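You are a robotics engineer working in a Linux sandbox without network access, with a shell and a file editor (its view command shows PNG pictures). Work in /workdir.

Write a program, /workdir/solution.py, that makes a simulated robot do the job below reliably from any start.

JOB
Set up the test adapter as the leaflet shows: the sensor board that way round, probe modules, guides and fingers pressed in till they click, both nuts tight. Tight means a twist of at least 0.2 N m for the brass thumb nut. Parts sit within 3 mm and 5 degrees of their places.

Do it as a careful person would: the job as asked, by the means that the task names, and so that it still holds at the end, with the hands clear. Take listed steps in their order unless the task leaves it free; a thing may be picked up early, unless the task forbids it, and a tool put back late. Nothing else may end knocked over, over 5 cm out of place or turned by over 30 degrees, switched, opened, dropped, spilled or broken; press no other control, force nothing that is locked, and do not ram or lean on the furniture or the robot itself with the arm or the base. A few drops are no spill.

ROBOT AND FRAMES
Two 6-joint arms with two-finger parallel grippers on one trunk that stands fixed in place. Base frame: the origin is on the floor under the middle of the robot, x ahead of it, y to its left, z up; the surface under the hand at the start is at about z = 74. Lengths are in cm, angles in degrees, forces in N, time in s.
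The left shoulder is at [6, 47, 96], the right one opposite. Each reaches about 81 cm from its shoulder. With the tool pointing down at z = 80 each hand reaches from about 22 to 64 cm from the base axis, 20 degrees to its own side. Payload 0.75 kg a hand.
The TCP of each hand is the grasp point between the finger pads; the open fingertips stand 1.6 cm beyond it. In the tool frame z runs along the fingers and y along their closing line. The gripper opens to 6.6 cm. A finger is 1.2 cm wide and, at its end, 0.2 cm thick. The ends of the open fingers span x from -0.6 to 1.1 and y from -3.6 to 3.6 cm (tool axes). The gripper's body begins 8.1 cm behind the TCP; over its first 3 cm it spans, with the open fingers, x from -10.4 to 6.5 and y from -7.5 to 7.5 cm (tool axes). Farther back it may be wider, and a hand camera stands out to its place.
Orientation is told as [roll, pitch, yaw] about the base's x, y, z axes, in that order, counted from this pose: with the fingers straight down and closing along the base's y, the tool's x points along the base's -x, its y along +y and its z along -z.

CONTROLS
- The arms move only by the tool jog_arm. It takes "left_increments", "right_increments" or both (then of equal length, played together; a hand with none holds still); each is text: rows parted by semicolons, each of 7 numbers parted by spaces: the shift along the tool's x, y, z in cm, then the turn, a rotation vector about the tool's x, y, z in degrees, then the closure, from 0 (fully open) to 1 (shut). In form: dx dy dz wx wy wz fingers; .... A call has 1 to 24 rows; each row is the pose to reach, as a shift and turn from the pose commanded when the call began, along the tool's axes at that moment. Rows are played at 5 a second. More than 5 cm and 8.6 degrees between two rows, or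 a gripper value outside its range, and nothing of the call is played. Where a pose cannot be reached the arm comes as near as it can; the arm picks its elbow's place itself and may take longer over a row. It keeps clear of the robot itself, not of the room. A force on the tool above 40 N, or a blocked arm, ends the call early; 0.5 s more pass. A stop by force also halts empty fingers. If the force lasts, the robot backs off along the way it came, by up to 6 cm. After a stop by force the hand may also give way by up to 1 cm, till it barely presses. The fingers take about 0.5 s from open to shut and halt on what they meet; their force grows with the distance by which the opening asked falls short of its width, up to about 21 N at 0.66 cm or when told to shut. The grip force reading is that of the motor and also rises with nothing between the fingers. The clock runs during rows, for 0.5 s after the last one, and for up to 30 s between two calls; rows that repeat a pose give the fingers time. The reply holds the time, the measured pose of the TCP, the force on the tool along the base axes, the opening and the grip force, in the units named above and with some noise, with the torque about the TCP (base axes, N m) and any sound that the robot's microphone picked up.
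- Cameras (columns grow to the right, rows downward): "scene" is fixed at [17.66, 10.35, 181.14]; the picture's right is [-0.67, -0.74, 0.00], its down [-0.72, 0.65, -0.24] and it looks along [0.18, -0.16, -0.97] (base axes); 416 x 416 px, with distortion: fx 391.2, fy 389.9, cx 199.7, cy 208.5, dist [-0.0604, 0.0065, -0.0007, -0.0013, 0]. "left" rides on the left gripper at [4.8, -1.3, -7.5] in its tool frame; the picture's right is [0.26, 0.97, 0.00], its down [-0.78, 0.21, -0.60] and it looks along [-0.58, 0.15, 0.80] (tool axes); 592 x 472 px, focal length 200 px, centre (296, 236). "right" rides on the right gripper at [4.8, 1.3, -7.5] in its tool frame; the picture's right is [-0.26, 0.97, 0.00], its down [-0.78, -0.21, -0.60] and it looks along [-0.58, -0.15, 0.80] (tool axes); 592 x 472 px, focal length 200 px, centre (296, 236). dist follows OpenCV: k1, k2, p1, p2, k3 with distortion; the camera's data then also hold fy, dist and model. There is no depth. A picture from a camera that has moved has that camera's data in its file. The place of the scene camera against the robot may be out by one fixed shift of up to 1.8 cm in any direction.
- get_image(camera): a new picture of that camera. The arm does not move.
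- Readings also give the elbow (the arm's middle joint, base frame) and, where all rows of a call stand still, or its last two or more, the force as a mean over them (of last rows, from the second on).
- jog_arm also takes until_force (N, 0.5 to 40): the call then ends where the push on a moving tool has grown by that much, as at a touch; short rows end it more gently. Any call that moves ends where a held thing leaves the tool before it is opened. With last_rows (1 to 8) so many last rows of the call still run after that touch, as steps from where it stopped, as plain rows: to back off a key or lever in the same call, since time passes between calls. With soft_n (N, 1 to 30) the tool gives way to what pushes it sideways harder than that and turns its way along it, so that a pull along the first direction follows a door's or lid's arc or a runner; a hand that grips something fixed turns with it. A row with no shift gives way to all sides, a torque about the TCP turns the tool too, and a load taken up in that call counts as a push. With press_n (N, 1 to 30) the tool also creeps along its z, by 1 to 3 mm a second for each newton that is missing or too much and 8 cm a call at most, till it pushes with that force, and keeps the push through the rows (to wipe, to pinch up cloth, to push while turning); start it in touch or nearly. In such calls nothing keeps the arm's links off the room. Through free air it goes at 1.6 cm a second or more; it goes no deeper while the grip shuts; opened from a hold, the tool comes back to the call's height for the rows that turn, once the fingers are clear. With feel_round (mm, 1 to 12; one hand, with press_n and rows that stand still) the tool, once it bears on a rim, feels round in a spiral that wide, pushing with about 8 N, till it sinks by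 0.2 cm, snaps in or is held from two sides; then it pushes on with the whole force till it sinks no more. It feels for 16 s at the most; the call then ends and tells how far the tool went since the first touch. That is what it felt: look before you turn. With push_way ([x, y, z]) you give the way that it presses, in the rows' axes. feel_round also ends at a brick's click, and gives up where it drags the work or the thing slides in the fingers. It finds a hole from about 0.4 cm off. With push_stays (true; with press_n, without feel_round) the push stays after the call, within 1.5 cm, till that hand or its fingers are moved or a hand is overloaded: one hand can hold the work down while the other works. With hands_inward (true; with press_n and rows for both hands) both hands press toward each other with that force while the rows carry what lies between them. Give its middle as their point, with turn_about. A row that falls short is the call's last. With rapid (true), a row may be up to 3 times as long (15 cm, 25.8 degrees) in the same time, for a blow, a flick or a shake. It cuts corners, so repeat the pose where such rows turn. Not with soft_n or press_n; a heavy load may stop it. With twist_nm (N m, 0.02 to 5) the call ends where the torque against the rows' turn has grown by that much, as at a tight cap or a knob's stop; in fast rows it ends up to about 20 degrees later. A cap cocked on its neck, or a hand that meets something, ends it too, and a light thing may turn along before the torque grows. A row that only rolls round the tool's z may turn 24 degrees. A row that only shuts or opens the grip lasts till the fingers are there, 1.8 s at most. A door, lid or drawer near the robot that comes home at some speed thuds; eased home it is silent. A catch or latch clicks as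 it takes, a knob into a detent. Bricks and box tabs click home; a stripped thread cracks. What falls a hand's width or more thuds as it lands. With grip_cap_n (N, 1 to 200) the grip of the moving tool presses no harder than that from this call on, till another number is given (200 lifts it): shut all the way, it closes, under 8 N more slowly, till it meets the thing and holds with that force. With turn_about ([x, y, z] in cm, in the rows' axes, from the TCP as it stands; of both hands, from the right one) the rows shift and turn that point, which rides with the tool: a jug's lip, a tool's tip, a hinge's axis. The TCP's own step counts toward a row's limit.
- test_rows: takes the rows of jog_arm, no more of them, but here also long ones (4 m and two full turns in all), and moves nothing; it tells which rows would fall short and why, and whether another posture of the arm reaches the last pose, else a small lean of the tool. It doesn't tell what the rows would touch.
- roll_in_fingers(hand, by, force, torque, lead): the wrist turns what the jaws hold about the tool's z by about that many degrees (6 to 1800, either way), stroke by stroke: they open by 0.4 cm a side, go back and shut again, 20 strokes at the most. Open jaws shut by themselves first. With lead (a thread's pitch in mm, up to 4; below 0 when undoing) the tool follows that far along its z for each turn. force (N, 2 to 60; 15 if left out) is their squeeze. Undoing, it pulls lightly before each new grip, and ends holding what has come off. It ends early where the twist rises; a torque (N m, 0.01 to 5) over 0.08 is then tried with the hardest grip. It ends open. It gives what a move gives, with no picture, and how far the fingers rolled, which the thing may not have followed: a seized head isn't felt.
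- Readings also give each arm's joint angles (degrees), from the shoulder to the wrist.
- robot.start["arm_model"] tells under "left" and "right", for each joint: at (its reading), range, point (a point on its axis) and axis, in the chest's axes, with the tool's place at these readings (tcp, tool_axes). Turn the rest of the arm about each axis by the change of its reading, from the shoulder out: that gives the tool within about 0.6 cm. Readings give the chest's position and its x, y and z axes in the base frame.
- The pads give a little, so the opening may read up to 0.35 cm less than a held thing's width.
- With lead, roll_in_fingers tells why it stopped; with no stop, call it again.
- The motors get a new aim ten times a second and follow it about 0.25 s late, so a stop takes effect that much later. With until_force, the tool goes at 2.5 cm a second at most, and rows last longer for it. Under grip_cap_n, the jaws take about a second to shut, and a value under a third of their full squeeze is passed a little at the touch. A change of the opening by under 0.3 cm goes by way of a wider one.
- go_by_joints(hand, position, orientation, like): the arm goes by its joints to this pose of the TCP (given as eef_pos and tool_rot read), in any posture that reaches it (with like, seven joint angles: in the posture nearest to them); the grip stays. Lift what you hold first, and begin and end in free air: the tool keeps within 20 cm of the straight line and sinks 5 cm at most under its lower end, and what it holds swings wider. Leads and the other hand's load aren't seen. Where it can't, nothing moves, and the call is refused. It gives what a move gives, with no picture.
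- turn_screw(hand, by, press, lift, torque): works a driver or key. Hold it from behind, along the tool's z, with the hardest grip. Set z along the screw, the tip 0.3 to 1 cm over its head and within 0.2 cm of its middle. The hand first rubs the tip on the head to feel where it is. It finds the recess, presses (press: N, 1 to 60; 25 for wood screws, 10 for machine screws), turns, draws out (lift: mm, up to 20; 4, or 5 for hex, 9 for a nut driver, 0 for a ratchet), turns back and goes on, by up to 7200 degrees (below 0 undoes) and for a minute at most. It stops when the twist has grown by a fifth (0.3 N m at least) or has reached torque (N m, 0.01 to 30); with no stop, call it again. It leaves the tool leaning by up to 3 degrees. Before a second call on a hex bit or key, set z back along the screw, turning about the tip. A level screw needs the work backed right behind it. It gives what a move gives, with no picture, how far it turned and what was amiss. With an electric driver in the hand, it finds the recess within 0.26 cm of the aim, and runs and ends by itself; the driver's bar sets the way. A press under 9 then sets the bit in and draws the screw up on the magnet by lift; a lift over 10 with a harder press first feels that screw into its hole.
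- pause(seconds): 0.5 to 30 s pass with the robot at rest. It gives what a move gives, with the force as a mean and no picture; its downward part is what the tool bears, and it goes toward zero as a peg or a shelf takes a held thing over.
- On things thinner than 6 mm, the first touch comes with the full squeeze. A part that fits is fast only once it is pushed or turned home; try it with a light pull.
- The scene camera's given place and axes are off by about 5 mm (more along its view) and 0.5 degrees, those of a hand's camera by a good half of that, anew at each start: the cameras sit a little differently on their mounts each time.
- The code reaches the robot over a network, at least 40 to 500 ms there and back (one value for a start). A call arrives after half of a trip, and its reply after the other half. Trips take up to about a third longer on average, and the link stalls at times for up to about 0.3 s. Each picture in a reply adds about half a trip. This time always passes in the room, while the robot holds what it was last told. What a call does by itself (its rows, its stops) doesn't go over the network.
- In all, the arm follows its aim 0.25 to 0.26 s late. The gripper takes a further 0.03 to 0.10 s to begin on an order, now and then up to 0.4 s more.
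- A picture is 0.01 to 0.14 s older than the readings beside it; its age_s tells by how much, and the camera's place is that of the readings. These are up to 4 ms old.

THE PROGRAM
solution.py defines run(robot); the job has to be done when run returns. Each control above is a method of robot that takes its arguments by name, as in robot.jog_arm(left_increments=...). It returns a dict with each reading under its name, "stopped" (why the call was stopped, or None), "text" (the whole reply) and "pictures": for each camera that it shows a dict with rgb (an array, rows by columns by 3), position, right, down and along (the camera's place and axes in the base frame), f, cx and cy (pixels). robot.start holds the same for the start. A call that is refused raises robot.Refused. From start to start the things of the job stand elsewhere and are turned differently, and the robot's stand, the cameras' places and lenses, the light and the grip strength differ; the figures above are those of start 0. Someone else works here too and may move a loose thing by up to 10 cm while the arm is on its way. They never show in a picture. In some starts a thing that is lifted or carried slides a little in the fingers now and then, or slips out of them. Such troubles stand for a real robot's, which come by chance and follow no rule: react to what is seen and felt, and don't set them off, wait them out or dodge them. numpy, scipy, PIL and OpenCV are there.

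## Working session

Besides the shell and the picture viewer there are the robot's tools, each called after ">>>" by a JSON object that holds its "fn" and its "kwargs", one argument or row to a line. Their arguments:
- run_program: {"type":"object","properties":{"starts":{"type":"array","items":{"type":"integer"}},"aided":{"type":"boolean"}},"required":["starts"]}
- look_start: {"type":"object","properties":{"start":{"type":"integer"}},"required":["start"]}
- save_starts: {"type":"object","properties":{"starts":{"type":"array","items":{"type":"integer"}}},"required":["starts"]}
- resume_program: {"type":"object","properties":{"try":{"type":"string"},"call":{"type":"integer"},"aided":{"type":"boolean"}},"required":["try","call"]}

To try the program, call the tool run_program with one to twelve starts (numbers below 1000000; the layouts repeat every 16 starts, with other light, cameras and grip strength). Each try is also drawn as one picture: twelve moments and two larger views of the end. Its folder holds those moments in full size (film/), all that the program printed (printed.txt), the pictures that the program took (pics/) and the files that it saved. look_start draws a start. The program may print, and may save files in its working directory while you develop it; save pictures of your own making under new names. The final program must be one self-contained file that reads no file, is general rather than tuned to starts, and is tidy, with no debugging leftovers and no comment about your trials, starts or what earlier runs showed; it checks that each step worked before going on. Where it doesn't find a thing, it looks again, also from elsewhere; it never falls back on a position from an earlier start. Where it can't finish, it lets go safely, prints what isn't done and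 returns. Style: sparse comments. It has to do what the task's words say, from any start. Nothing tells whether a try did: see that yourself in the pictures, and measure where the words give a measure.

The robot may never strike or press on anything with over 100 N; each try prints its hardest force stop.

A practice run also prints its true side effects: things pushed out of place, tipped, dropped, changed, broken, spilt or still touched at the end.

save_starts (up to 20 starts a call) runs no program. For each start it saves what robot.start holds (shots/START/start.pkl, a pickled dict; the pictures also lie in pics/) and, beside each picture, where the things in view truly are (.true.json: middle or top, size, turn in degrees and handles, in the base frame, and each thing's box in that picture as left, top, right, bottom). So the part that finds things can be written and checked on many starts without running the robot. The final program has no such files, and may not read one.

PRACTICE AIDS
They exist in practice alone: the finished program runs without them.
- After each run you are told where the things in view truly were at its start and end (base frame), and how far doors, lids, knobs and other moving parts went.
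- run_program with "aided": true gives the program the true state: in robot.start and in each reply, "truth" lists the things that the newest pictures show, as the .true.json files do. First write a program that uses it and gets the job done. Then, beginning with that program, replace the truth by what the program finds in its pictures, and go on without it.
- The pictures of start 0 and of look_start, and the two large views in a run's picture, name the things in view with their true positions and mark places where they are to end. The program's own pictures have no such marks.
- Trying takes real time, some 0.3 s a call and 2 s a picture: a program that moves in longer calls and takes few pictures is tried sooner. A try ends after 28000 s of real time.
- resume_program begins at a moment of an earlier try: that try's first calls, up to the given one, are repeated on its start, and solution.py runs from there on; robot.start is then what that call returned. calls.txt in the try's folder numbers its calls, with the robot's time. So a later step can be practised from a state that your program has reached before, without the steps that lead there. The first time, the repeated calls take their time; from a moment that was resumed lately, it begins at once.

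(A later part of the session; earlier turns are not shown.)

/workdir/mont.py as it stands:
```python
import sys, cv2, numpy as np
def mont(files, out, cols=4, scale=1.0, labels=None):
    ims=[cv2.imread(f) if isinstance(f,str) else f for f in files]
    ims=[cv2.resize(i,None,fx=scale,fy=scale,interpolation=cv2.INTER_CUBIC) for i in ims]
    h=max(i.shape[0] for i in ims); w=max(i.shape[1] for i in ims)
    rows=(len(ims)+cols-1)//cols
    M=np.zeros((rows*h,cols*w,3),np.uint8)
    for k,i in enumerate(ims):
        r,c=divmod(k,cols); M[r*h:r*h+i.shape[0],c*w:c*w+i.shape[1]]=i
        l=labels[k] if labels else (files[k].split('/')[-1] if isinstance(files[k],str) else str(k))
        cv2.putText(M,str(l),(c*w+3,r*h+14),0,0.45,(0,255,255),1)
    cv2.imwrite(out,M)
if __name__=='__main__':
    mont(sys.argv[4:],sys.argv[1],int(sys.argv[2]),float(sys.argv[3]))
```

View /workdir/v/a.png

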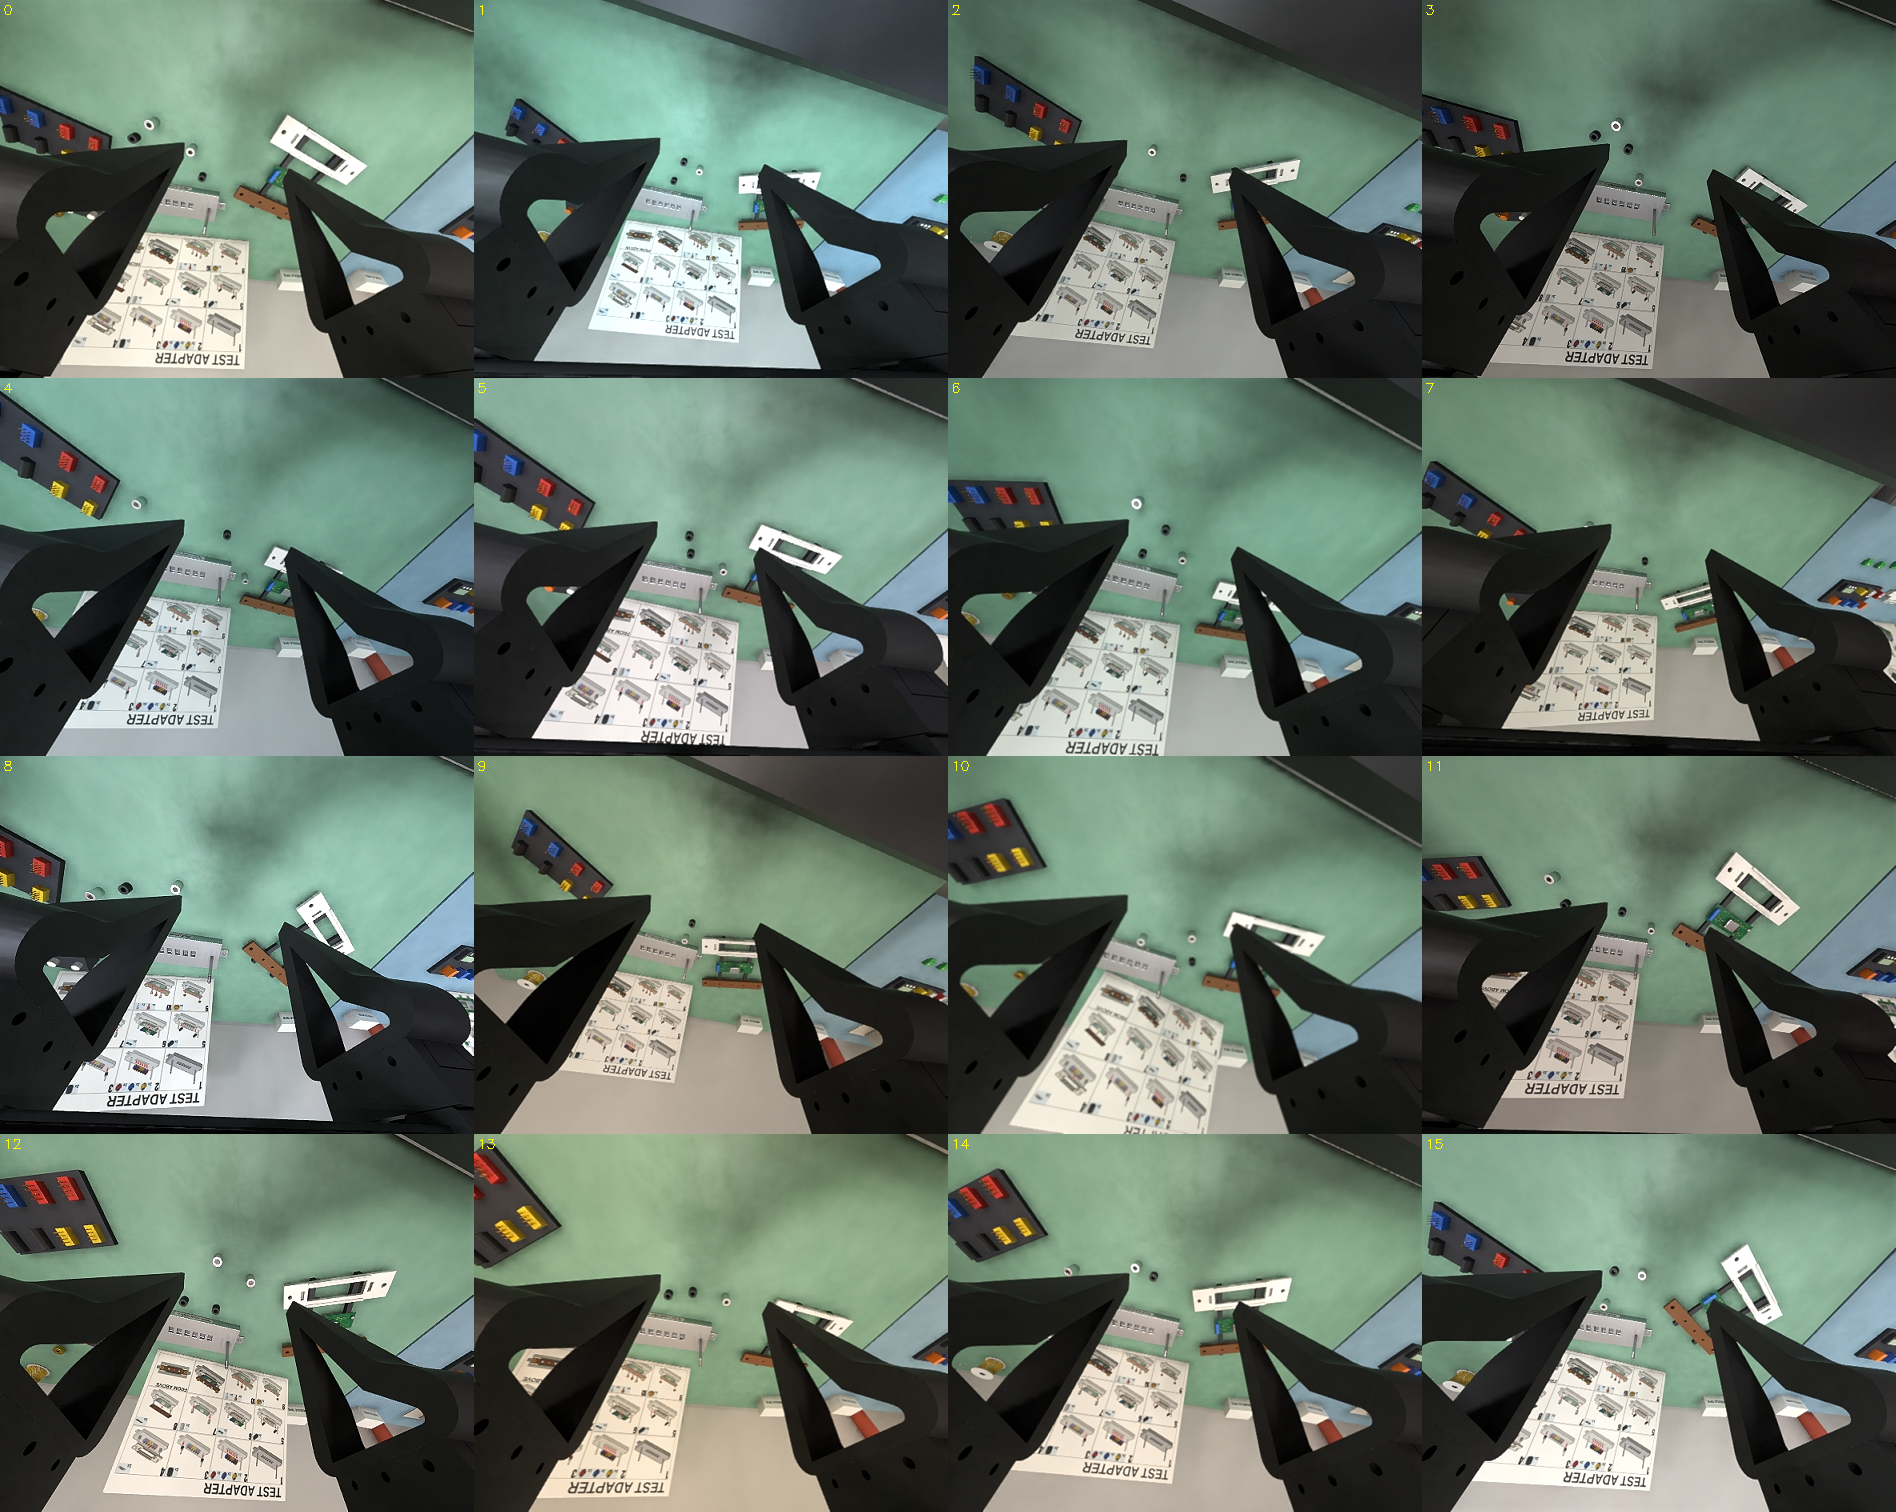

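>>> {"fn": "look_start", "kwargs": {
  "start": 7
}}

```text
t: 0.0
left_eef_pos: [28.76, 1.4, 104.11]
left_tool_rot: [0.9, 0.5, -0.3]
left_ft_force: [1.0, -1.7, 0.2]
left_moment: [0.03, 0.05, 0.01]
left_width: 6.61
left_gripper_force: 0.1
left_joint angles: [63.5, 35.1, 0.0, 41.5, 0.0, 104.5, 63.1]
left_elbow: [15.79, 27.22, 117.25]
right_eef_pos: [42.81, -41.63, 108.59]
right_tool_rot: [0.0, 0.9, 0.0]
right_ft_force: [-0.4, -0.1, 0.3]
right_moment: [-0.02, 0.0, 0.02]
right_width: 6.63
right_gripper_force: 0.2
right_joint angles: [8.3, 3.2, 0.0, 81.2, 0.1, 96.5, 8.2]
right_elbow: [13.52, -45.94, 125.7]
chest position: [0.0, 0.01, 96.0]
chest axes: [[1.0, -0.0002, 0.0], [0.0002, 1.0, 0.0], [0.0, 0.0, 1.0]]
pictures: runs/002_start7/pics/000_scene.png, runs/002_start7/pics/000_right.png, runs/002_start7/pics/000_left.png
```

```bash
cd /workdir; ls -R runs; python3 -c "
from mont import mont
mont(['runs/002_start7/pics/000_scene.png'],'v/a.png',1,3.0)
"
```

```text
runs:
002_start7

runs/002_start7:
pics

runs/002_start7/pics:
000_left.json
000_left.png
000_right.json
000_right.png
000_scene.json
000_scene.png
```

View /workdir/v/a.png

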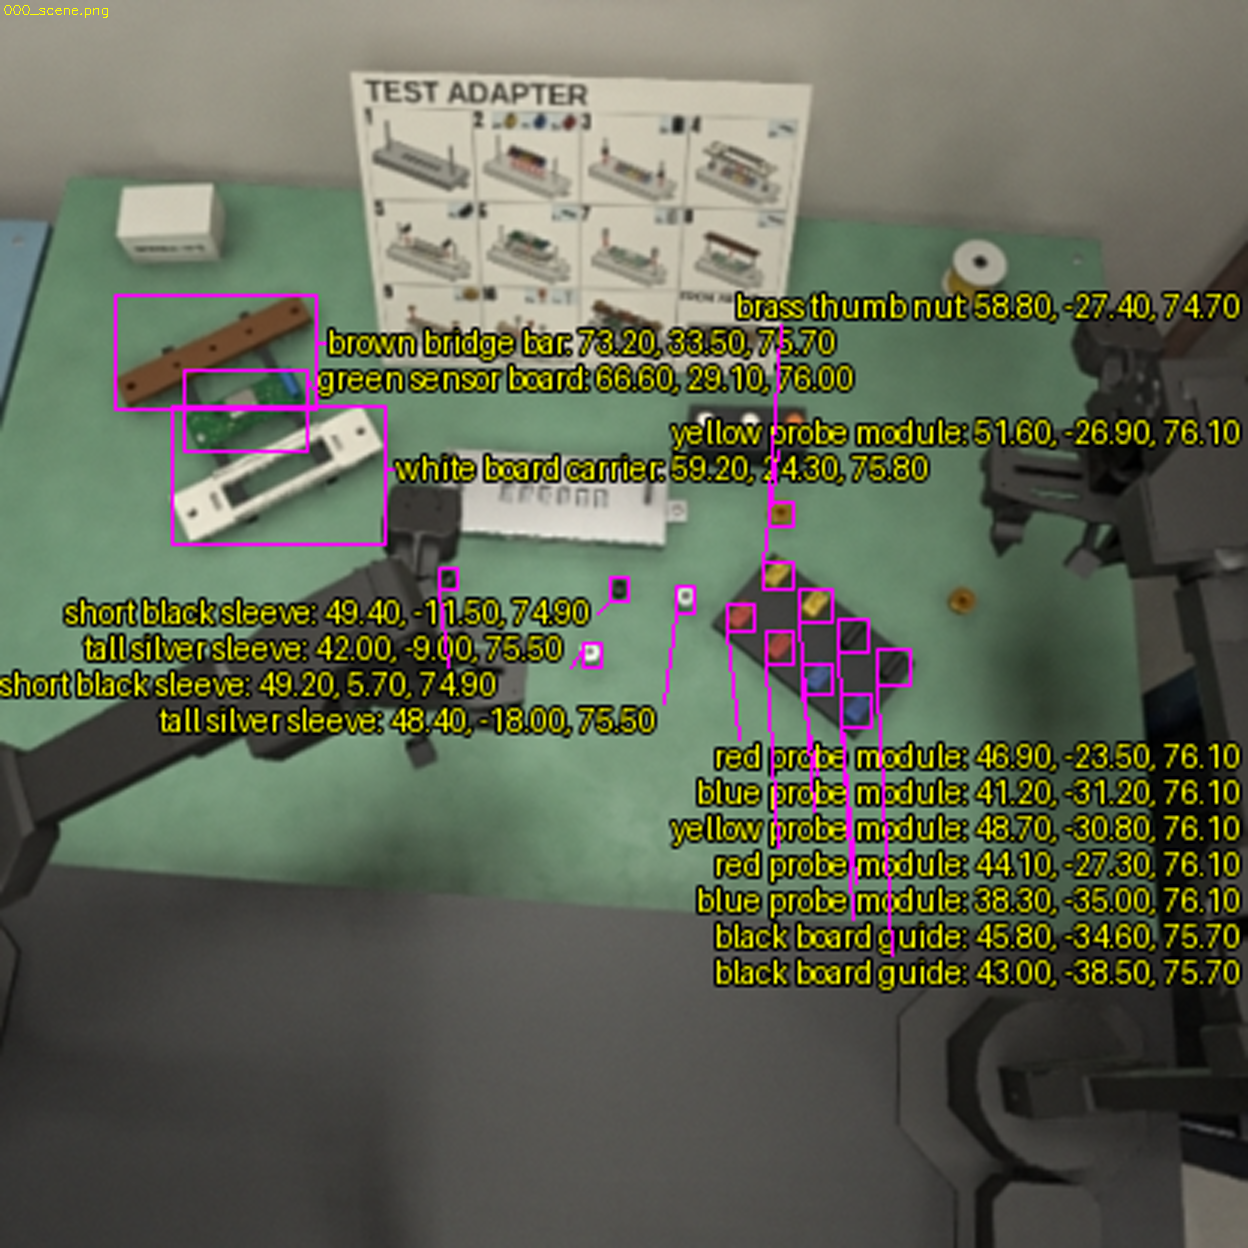

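```bash
cd /workdir; cat > solution.py <<'EOF'
import numpy as np, time, os, pickle
from scipy.spatial.transform import Rotation as Rot
R0=np.diag([-1.,1,-1])
def rpy(r): return Rot.from_euler('xyz',r,degrees=True).as_matrix()@R0
class Arm:
    def __init__(s,robot,side):
        s.robot,s.side=robot,side
        s.p=np.array(robot.start[side+'_eef_pos']); s.R=rpy(robot.start[side+'_tool_rot']); s.g=0
    def go(s,p,R,g=None,step=3.0,**kw):
        g=s.g if g is None else g
        while True:
            d=s.R.T@(np.array(p)-s.p); w=Rot.from_matrix(s.R.T@R).as_rotvec(degrees=True)
            n=int(max(1,np.ceil(np.linalg.norm(d)/step),np.ceil(np.linalg.norm(w)/7)))
            m=min(n,22)
            rows=[np.r_[d*k/n,w*k/n,g] for k in range(1,m+1)]
            rows+=[rows[-1]]*2
            t=time.time()
            r=s.robot.jog_arm(**{s.side+'_increments':';'.join(' '.join('%.4f'%v for v in x) for x in rows)},**kw)
            s.p=s.p+s.R@rows[-1][:3]; s.R=s.R@Rot.from_rotvec(rows[-1][3:6],degrees=True).as_matrix(); s.g=g
            print(s.side,'t',r['t'],'wall %.2f'%(time.time()-t),'cmd',s.p.round(2),Rot.from_matrix(s.R@R0).as_euler('xyz',degrees=True).round(1),'read',r[s.side+'_eef_pos'],r[s.side+'_tool_rot'],r[s.side+'_ft_force'],r['stopped'],list(r['pictures']))
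            if m==n: return r
def run(robot):
    print(os.getcwd(), os.listdir('.'), os.path.exists('/workdir/mont.py'), os.cpu_count(), [a for a in dir(robot) if not a.startswith('_')])
    L=Arm(robot,'left'); Rr=Arm(robot,'right')
    r=Rr.go([35,-45,105],rpy([0,0,0]))
    print(r['text']); print(r.keys())
    r=L.go([35,40,105],rpy([0,0,0]))
    t=time.time(); r=robot.get_image(camera='scene'); print(time.time()-t, r['text'], r.keys())
    for p,o in [([50,2,92],[0,0,0]),([55,2,88],[0,0,0]),([58,2,86],[0,0,0]),([62,2,95],[0,-25,0]),([66,10,98],[0,-25,0]),([66,0,98],[0,-25,0]),([66,-8,98],[0,-25,0]),([40,25,88],[0,0,0]),([48,23,84],[0,0,0]),([35,40,105],[0,0,0])]:
        L.go(p,rpy(o))
        if 'left' not in r['pictures'] or 1:
            t=time.time(); robot.get_image(camera='left'); print(time.time()-t)
    for p,o in [([45,-26,88],[0,0,0]),([47,-24,82],[0,0,-17]),([60,-26,88],[0,0,0]),([57,-6,87],[0,0,0])]:
        Rr.go(p,rpy(o)); robot.get_image(camera='right')
EOF
```

```text
(no output)
```

>>> {"fn": "run_program", "kwargs": {
  "starts": [0]
}}

```text
start 0: the program ran to its end; ended at 34 s after 31 calls; force stops 0; side effects: none; picture: runs/003_start0/film.png
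truly, at the start (base frame, cm): white board carrier middle [38.7, 26.1, 75.8], turned -106.0 degrees; green sensor board middle [47.1, 23.7, 76.0], turned -106.0 degrees; brown bridge bar middle [54.7, 21.5, 75.7], turned -106.0 degrees; short black sleeve middle [43.7, -11.7, 74.9], turned -129.0 degrees; tall silver sleeve middle [43.5, -0.1, 75.5], turned -101.0 degrees; short black sleeve middle [50.0, 2.5, 74.9], turned -61.0 degrees; tall silver sleeve middle [39.8, -7.6, 75.5], turned -73.0 degrees; red probe module middle [46.1, -18.8, 76.1], turned -107.0 degrees; blue probe module middle [43.3, -28.0, 76.1], turned -107.0 degrees; yellow probe module middle [51.6, -20.5, 76.1], turned -107.0 degrees; yellow probe module middle [50.2, -25.1, 76.1], turned -107.0 degrees; red probe module middle [44.7, -23.4, 76.1], turned -107.0 degrees; blue probe module middle [41.9, -32.6, 76.1], turned -107.0 degrees; black board guide middle [48.9, -29.7, 75.7], turned -107.0 degrees; brass thumb nut middle [62.6, -40.3, 74.7], turned -94.0 degrees; black board guide middle [47.5, -34.3, 75.7], turned -107.0 degrees
truly, at the end (base frame, cm): white board carrier middle [38.7, 26.1, 75.8], turned -106.0 degrees; green sensor board middle [47.1, 23.7, 76.0], turned -106.0 degrees; brown bridge bar middle [54.7, 21.5, 75.7], turned -106.0 degrees; short black sleeve middle [43.7, -11.7, 74.9], turned -129.0 degrees; tall silver sleeve middle [43.5, -0.1, 75.5], turned -101.0 degrees; short black sleeve middle [50.0, 2.5, 74.9], turned -61.0 degrees; tall silver sleeve middle [39.8, -7.6, 75.5], turned -73.0 degrees; red probe module middle [46.1, -18.8, 76.1], turned -107.0 degrees; blue probe module middle [43.3, -28.0, 76.1], turned -107.0 degrees; yellow probe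 module middle [51.6, -20.5, 76.1], turned -107.0 degrees; yellow probe module middle [50.2, -25.1, 76.1], turned -107.0 degrees; red probe module middle [44.7, -23.4, 76.1], turned -107.0 degrees; blue probe module middle [41.9, -32.6, 76.1], turned -107.0 degrees; black board guide middle [48.9, -29.7, 75.7], turned -107.0 degrees; brass thumb nut middle [62.6, -40.3, 74.7], turned -94.0 degrees; black board guide middle [47.5, -34.3, 75.7], turned -107.0 degrees
orce', 'left_moment', 'left_width', 'left_gripper_force', 'left_joint angles', 'left_elbow', 'right_eef_pos', 'right_tool_rot', 'right_ft_force', 'right_mean force', 'right_moment', 'right_width', 'right_gripper_force', 'right_joint angles', 'right_elbow', "right joints allow a turn about the tool's z of", 'chest position', 'chest axes', 'pictures'])
left t 5.7 wall 1.53 cmd [ 35.  40. 105.] [ 0.  0. -0.] read [35.3, 40.09, 104.71] [-0.4, 0.2, 0.0] [6.7, -1.5, 1.3] None []
1.1431787014007568 taken dict_keys(['stopped', 'text', 'taken', 'pictures'])
left t 9.3 wall 1.65 cmd [50.  2. 92.] [0. 0. 0.] read [48.1, 7.06, 94.41] [-0.8, -0.5, 0.0] [0.1, -0.3, 2.5] None []
0.872589111328125
left t 10.1 wall 0.45 cmd [55.  2. 88.] [0. 0. 0.] read [47.94, 7.18, 92.3] [0.7, 1.0, 0.0] [8.0, -7.1, -1.3] None []
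0.6160008907318115
left t 11.0 wall 0.45 cmd [58.  2. 86.] [0. 0. 0.] read [48.07, 7.07, 92.72] [0.2, 0.5, 0.0] [-2.1, 2.1, -2.2] None []
0.7993133068084717
left t 12.8 wall 0.81 cmd [62.  2. 95.] [ -0. -25.  -0.] read [52.21, 7.31, 100.72] [1.1, -23.4, -0.4] [4.7, -4.6, -0.9] None []
0.6462693214416504
left t 14.6 wall 0.83 cmd [66. 10. 98.] [ -0. -25.  -0.] read [56.33, 15.14, 103.85] [0.4, -23.7, 0.1] [15.2, -11.4, 3.8] None []
0.6318316459655762
left t 15.7 wall 0.53 cmd [66.  0. 98.] [ -0. -25.  -0.] read [56.02, 12.42, 105.54] [-0.9, -25.0, 0.3] [-3.4, 3.2, -0.5] None []
0.6282525062561035
left t 16.5 wall 0.44 cmd [66. -8. 98.] [ -0. -25.  -0.] read [55.98, 12.48, 105.37] [-0.7, -24.8, 0.4] [-3.3, 3.6, -0.2] None []
0.7336299419403076
left t 20.8 wall 1.83 cmd [40. 25. 88.] [0. 0. 0.] read [30.15, 45.24, 94.74] [-1.1, -0.2, -0.1] [7.0, -0.6, -1.0] None []
0.9521403312683105
left t 22.6 wall 0.85 cmd [48. 23. 84.] [0. 0. 0.] read [37.5, 43.41, 90.98] [-1.0, 0.2, 0.1] [-5.1, 1.6, 1.2] None []
0.8820714950561523
left t 25.7 wall 1.54 cmd [ 35.  40. 105.] [0. 0. 0.] read [24.72, 60.73, 111.31] [-1.6, 0.0, 0.0] [-1.2, -0.1, -4.7] None []
0.8380906581878662
right t 28.7 wall 1.39 cmd [ 45. -26.  88.] [ 0.  0. -0.] read [44.76, -26.2, 88.07] [-0.1, 0.6, -0.1] [-5.7, -3.9, 1.6] None []
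right t 30.3 wall 0.83 cmd [ 47. -24.  82.] [  0.   0. -17.] read [46.65, -24.23, 82.06] [-0.2, 0.4, -16.8] [-6.0, -3.4, 2.1] None []
right t 32.4 wall 0.98 cmd [ 60. -26.  88.] [0. 0. 0.] read [60.02, -25.95, 88.02] [0.2, 0.0, 0.0] [-10.9, -3.8, -0.6] None []
right t 33.6 wall 0.68 cmd [57. -6. 87.] [ 0.  0. -0.] read [58.91, -20.77, 86.5] [-0.6, 1.6, 0.5] [5.2, 3.2, -1.1] None []
```

```bash
cd /workdir; ls -R runs/003_start0; head -c 3500 runs/003_start0/printed.txt; cat runs/003_start0/calls.txt | cut -c1-200
```

```text
runs/003_start0:
calls.txt
film
film.png
pics
printed.txt
solution.py

runs/003_start0/film:
00_0s.png
01_6s.png
02_6s.png
03_6s.png
04_11s.png
05_11s.png
06_17s.png
07_17s.png
08_23s.png
09_29s.png
10_29s.png
11_34s.png

runs/003_start0/pics:
000_left.json
000_left.png
000_right.json
000_right.png
000_scene.json
000_scene.png
004_scene.json
004_scene.png
006_left.json
006_left.png
008_left.json
008_left.png
011_left.json
011_left.png
013_left.json
013_left.png
015_left.json
015_left.png
017_left.json
017_left.png
020_left.json
020_left.png
022_left.json
022_left.png
025_left.json
025_left.png
027_left.json
027_left.png
030_right.json
030_right.png
032_right.json
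032_right.png
034_right.json
034_right.png
036_right.json
036_right.png
/workdir/runs/003_start0 ['.link', 'solution.py', 'printed.txt', 'pics'] True 2 ['Refused', 'start']
right t 2.4 wall 1.09 cmd [ 35. -45. 105.] [0. 0. 0.] read [35.18, -44.87, 104.9] [0.2, 0.6, -0.1] [6.2, 0.6, 3.8] None []
t: 2.4
left_eef_pos: [34.41, 7.41, 99.61]
left_tool_rot: [0.6, 0.7, -0.3]
left_ft_force: [-2.0, 2.0, -0.7]
left_mean force: [-2.04, 1.86, -0.9]
left_moment: [-0.08, -0.15, -0.01]
left_width: 6.6
left_gripper_force: 0.1
left_joint angles: [54.2, 27.3, 0.0, 63.5, 0.3, 90.2, 53.9]
left_elbow: [17.13, 31.73, 119.84]
right_eef_pos: [35.18, -44.87, 104.9]
right_tool_rot: [0.2, 0.6, -0.1]
right_ft_force: [6.2, 0.6, 3.8]
right_mean force: [6.52, 0.38, 2.96]
right_moment: [-0.09, 0.2, 0.0]
right_width: 6.61
right_gripper_force: 0.0
right_joint angles: [4.0, -12.1, 0.0, 105.4, 0.2, 87.4, 4.1]
right_elbow: [5.37, -46.86, 126.47]
right joints allow a turn about the tool's z of: [170.0, -170.0]
chest position: [-0.02, 0.01, 96.01]
chest axes: [[1.0, 0.0, 0.0], [0.0, 1.0, 0.0], [0.0, 0.0, 1.0]]
dict_keys(['stopped', 'text', 't', 'left_eef_pos', 'left_tool_rot', 'left_ft_force', 'left_mean force', 'left_moment', 'left_width', 'left_gripper_force', 'left_joint angles', 'left_elbow', 'right_eef_pos', 'right_tool_rot', 'right_ft_force', 'right_mean force', 'right_moment', 'right_width', 'right_gripper_force', 'right_joint angles', 'right_elbow', "right joints allow a turn about the tool's z of", 'chest position', 'chest axes', 'pictures'])
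left t 5.7 wall 1.53 cmd [ 35.  40. 105.] [ 0.  0. -0.] read [35.3, 40.09, 104.71] [-0.4, 0.2, 0.0] [6.7, -1.5, 1.3] None []
1.1431787014007568 taken dict_keys(['stopped', 'text', 'taken', 'pictures'])
left t 9.3 wall 1.65 cmd [50.  2. 92.] [0. 0. 0.] read [48.1, 7.06, 94.41] [-0.8, -0.5, 0.0] [0.1, -0.3, 2.5] None []
0.872589111328125
left t 10.1 wall 0.45 cmd [55.  2. 88.] [0. 0. 0.] read [47.94, 7.18, 92.3] [0.7, 1.0, 0.0] [8.0, -7.1, -1.3] None []
0.6160008907318115
left t 11.0 wall 0.45 cmd [58.  2. 86.] [0. 0. 0.] read [48.07, 7.07, 92.72] [0.2, 0.5, 0.0] [-2.1, 2.1, -2.2] None []
0.7993133068084717
left t 12.8 wall 0.81 cmd [62.  2. 95.] [ -0. -25.  -0.] read [52.21, 7.31, 100.72] [1.1, -23.4, -0.4] [4.7, -4.6, -0.9] None []
0.6462693214416504
left t 14.6 wall 0.83 cmd [66. 10. 98.] [ -0. -25.  -0.] read [56.33, 15.14, 103.85] [0.4, -23.7, 0.1] [15.2, -11.4, 3.8] None []
0.6318316459655762
left t 15.7 wall 0.53 cmd [66.  0. 98.] [ -0. -25.  -0.] read [56.02, 12.42, 105.54] [-0.9, -25.0, 0.3] [-3.4, 3.2, -0.5] None []
0.6282525062561035
left t 16.5 wall 0.44 cmd [66. -8. 98.] [ -0. -25.  -0.] read [55.98, 12.48, 105.37] [-0.7, -24.8, 0.4] [-3.3, 3.6, -0.2] None []
0.7336299419403076
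left t 20.8 wall 1.83 cmd [40. 25. 88.] [0. 0. 0.] read [30.15, 45.24, 94.74] [-1.1, -0.2, -0.1] [7.0, -0.6, -1.0] None []
0.9521403312683105
left t 22.6 wall 0.85 cmd [48. 23. 84.] [0. 0. 0.] read [37.5, 43.41, 90.98] [-1.0, 0.2, 0.1] [-5.1, 1.6, 1.2] None []
0.8820714950561523
left t 25.7 wall 1.54 cmd [ 35.  40. 105.] [0. 0. 0.] read [24.72, 60.73, 111.31] [-1.6, 0.0, 0.0] [-1.2, -0.1, -4.7] None []
0.8380906581878662
right t 28.7 wall 1.39 cmd [ 45. -26.  88.] [ 0.  0. -0.] read [44.76, -26.2, 88.07] [-0.1, 0.6, -0.1] [-5.7, -3.9, 1.6] None []
right t 30.3 wall 0.83 cmd [ 47. -24.  82.] [  0.   0. -17.] read [46.65, -24.23, 82.06] [-0.2, 0.4, -16.8] [-6.0, -3.4, 2.1] None []
right t 32.4 wall 0.98 cmd [ 60. -26.  88.] [0. 0. 0.] read [60.02, -25.95, 88.02] [0.2, 0.0, 0.0] [-10.9, -3.8, -0.6] None []
right t 33.1 2.4 s jog_arm
2 5.7 s jog_arm
3 5.8 s get_image
4 9.3 s jog_arm
5 9.3 s get_image
6 10.1 s jog_arm
7 10.2 s get_image
8 11.0 s jog_arm
9 11.0 s get_image
10 12.8 s jog_arm
11 12.8 s get_image
12 14.6 s jog_arm
13 14.7 s get_image
14 15.7 s jog_arm
15 15.7 s get_image
16 16.5 s jog_arm
17 16.6 s get_image
18 20.8 s jog_arm
19 20.8 s get_image
20 22.6 s jog_arm
21 22.7 s get_image
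22 25.7 s jog_arm
23 25.7 s get_image
24 28.7 s jog_arm
25 28.8 s get_image
26 30.3 s jog_arm
27 30.4 s get_image
28 32.4 s jog_arm
29 32.4 s get_image
30 33.6 s jog_arm
31 33.7 s get_image
```

View /workdir/runs/003_start0/film.png

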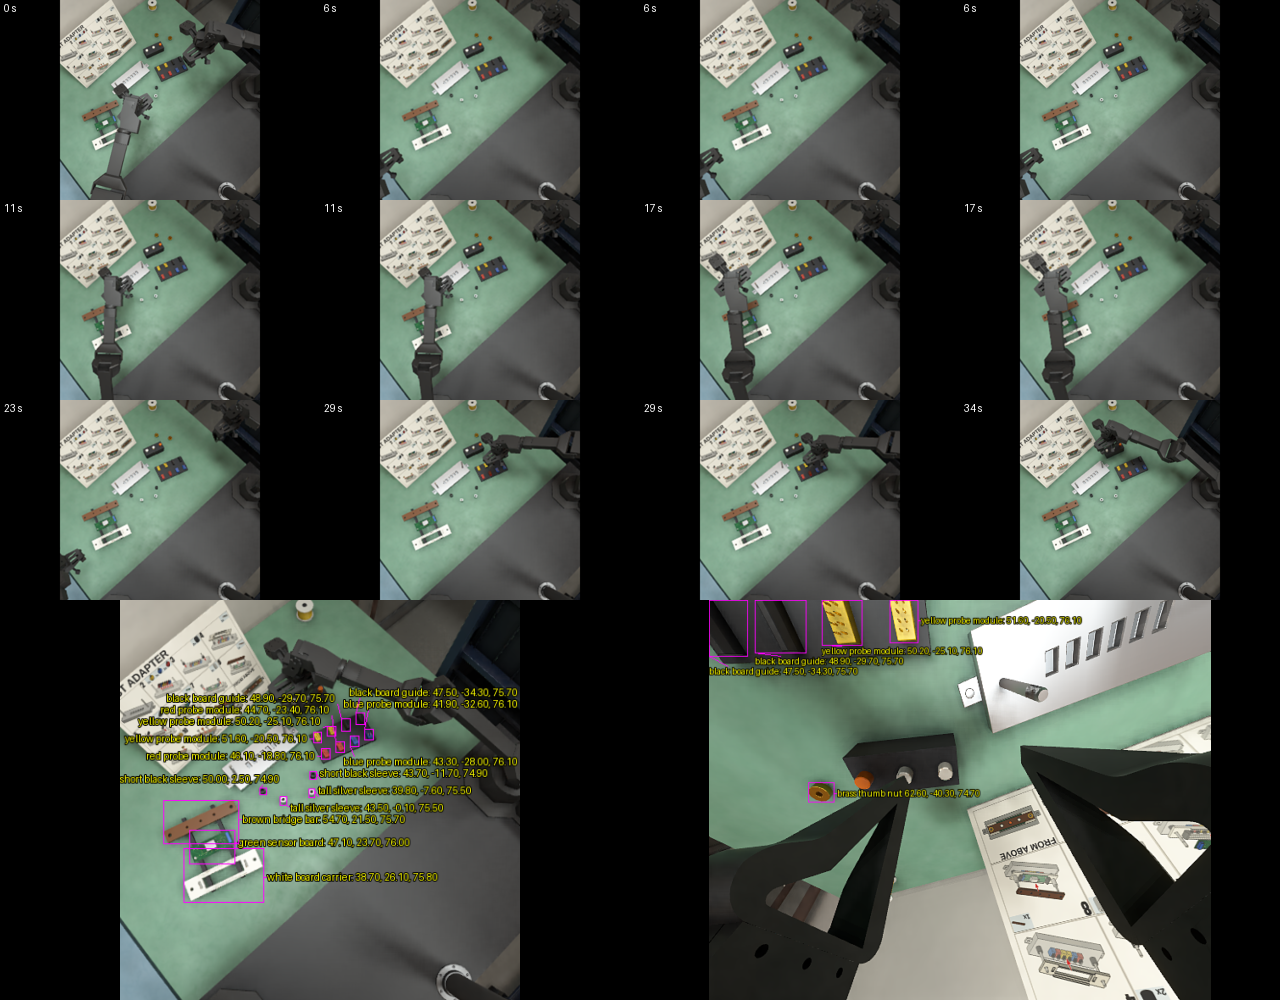

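```bash
cd /workdir; python3 -c "
from mont import mont
import cv2
P='runs/003_start0/pics/'
mont([cv2.rotate(cv2.imread(P+f+'.png'),cv2.ROTATE_180) for f in ['008_left','017_left','030_right','032_right','034_right','036_right']],'v/a.png',2,1.4)
"
```

```text
(no output)
```

View /workdir/v/a.png

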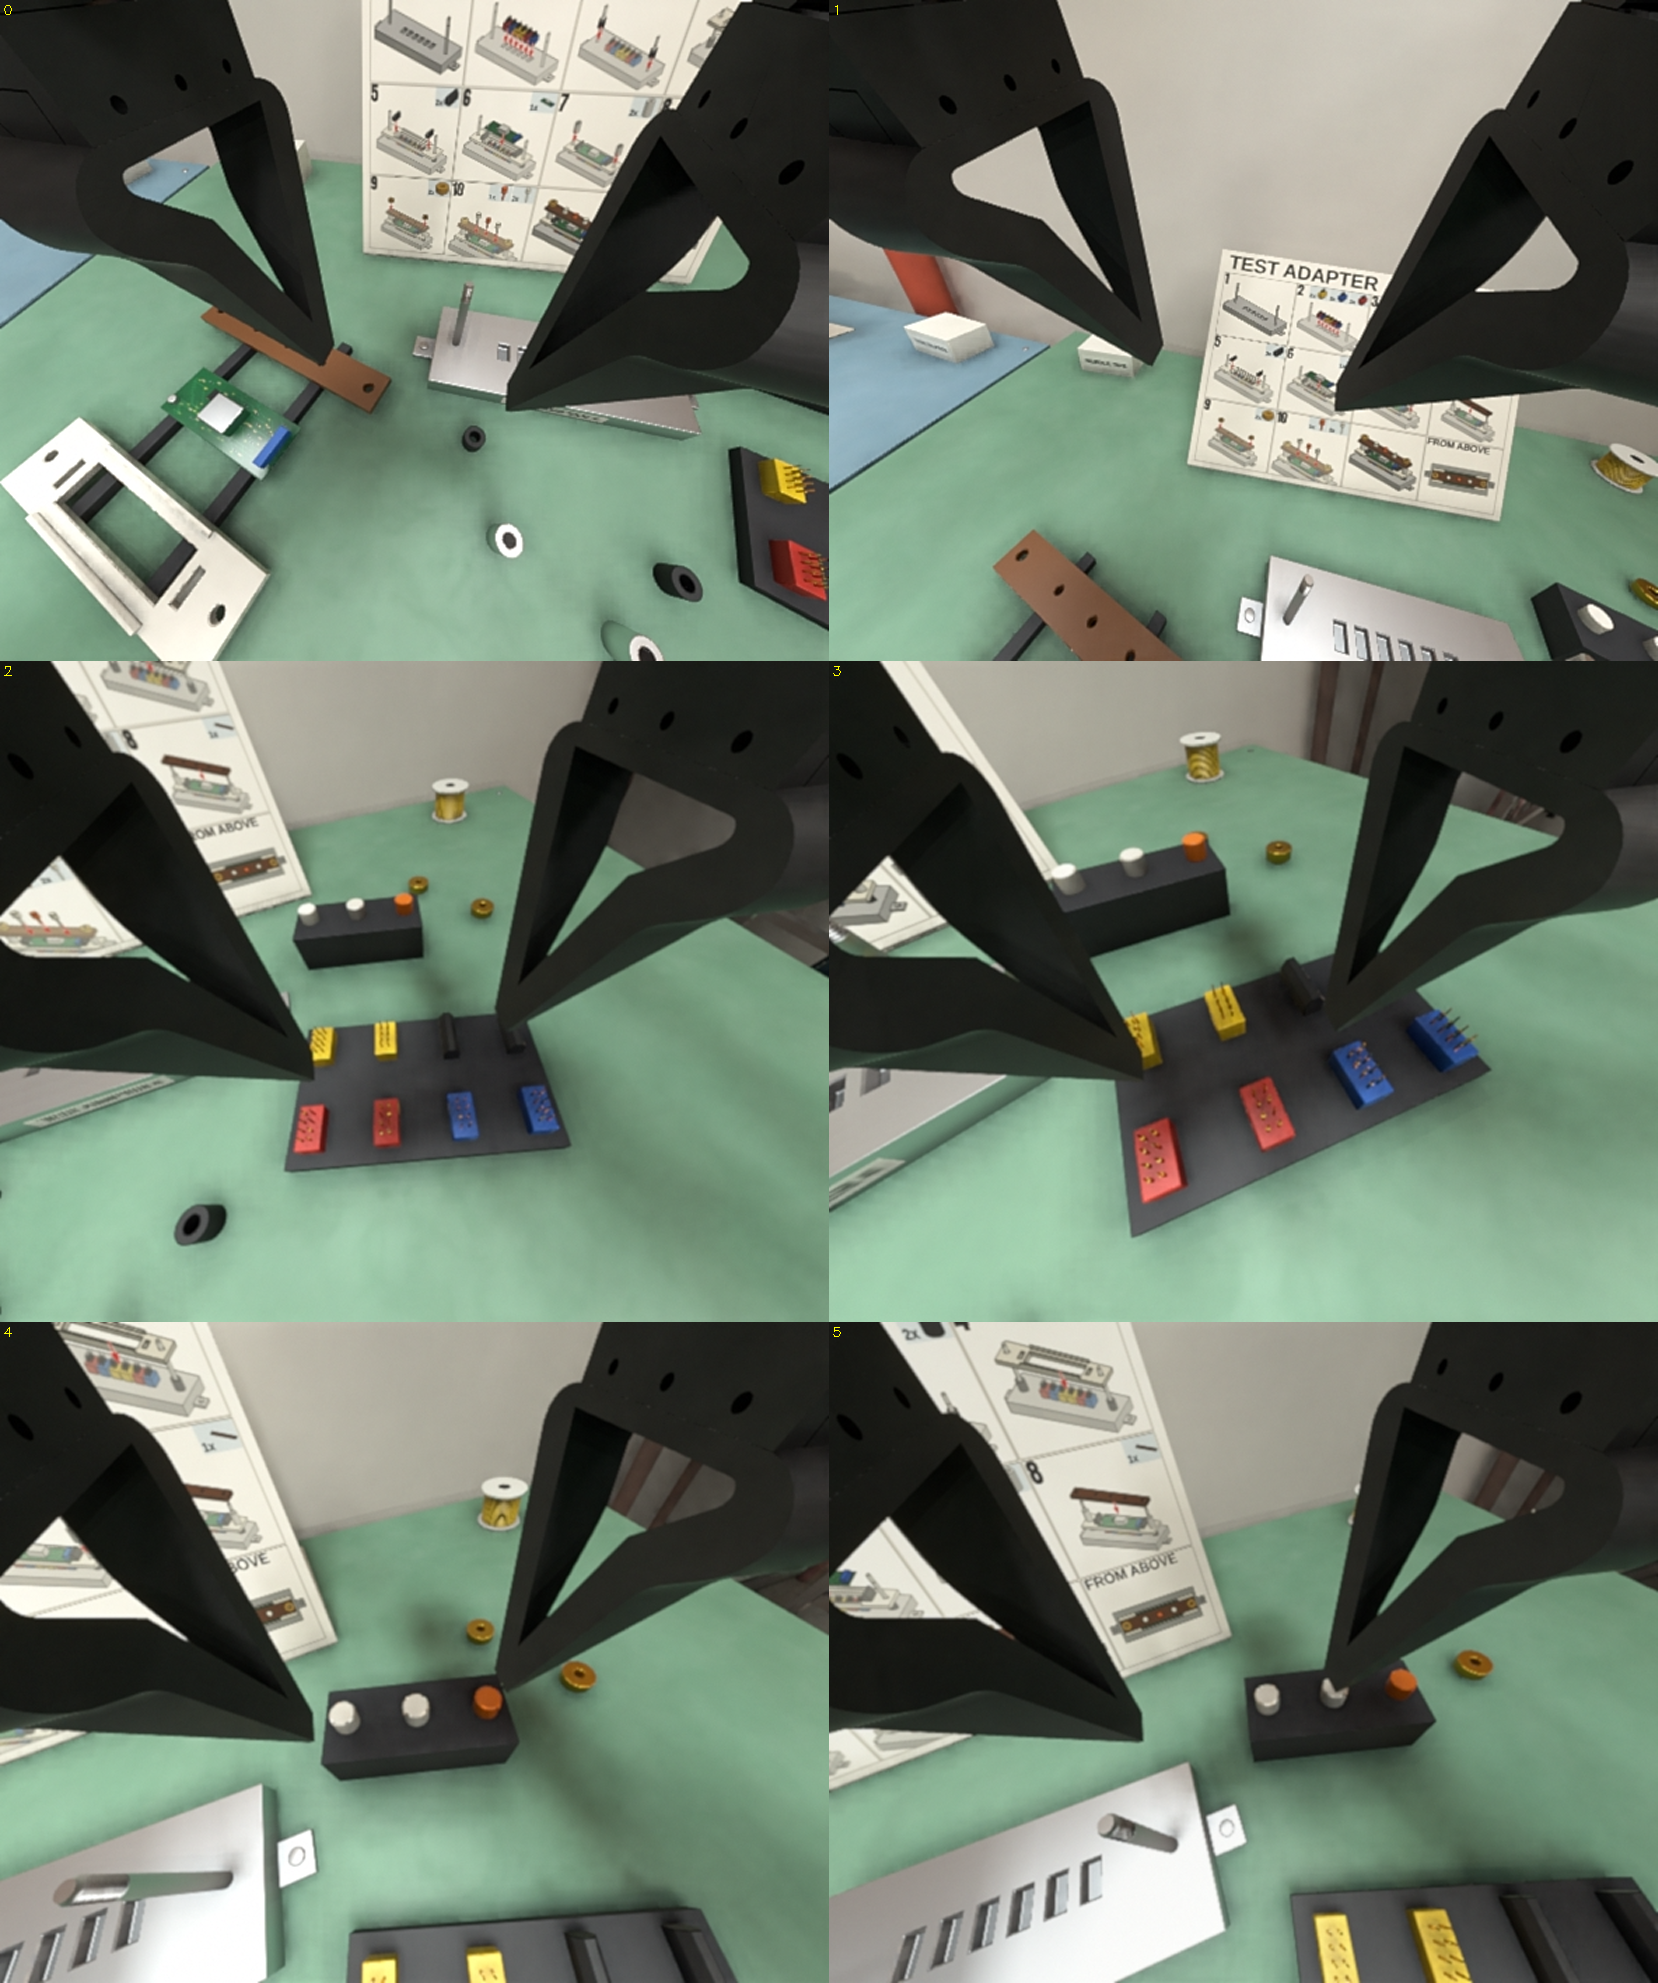

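```bash
cd /workdir; cat > probe_lib.py <<'EOF'
import numpy as np, time, os, pickle
from scipy.spatial.transform import Rotation as Rot
R0=np.diag([-1.,1,-1])
def rpy(r): return Rot.from_euler('xyz',r,degrees=True).as_matrix()@R0
def torpy(R): return Rot.from_matrix(R@R0).as_euler('xyz',degrees=True)
def Rz(a): return Rot.from_euler('z',a,degrees=True).as_matrix()
def tilt(yaw,t,spin=0): return Rz(yaw)@Rot.from_euler('y',-t,degrees=True).as_matrix()@Rz(spin)@R0
class Arm:
    def __init__(s,robot,side):
        s.robot,s.side=robot,side
        s.p=np.array(robot.start[side+'_eef_pos']); s.R=rpy(robot.start[side+'_tool_rot']); s.g=0
    def go(s,p,R,g=None,step=3.0,quiet=False,**kw):
        g=s.g if g is None else g
        while True:
            d=s.R.T@(np.array(p)-s.p); w=Rot.from_matrix(s.R.T@R).as_rotvec(degrees=True)
            n=int(max(1,np.ceil(np.linalg.norm(d)/step),np.ceil(np.linalg.norm(w)/7)))
            m=min(n,22)
            rows=[np.r_[d*k/n,w*k/n,g] for k in range(1,m+1)]
            rows+=[rows[-1]]*2
            r=s.robot.jog_arm(**{s.side+'_increments':';'.join(' '.join('%.4f'%v for v in x) for x in rows)},**kw)
            s.p=s.p+s.R@rows[-1][:3]; s.R=s.R@Rot.from_rotvec(rows[-1][3:6],degrees=True).as_matrix(); s.g=g
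            if not quiet: print(s.side,'t',r['t'],'cmd',s.p.round(2),torpy(s.R).round(1),'read',r[s.side+'_eef_pos'],r[s.side+'_tool_rot'],r[s.side+'_ft_force'],r['stopped'])
            if m==n: return r
EOF
cat probe_lib.py > solution.py; cat >> solution.py <<'EOF'
def run(robot):
    L=Arm(robot,'left'); Rr=Arm(robot,'right')
    r=Rr.go([28,-55,105],rpy([0,0,0]),quiet=True)
    r=L.go([28,55,105],rpy([0,0,0]),quiet=True)
    r=robot.get_image(camera='scene')
EOF
```

```text
(no output)
```

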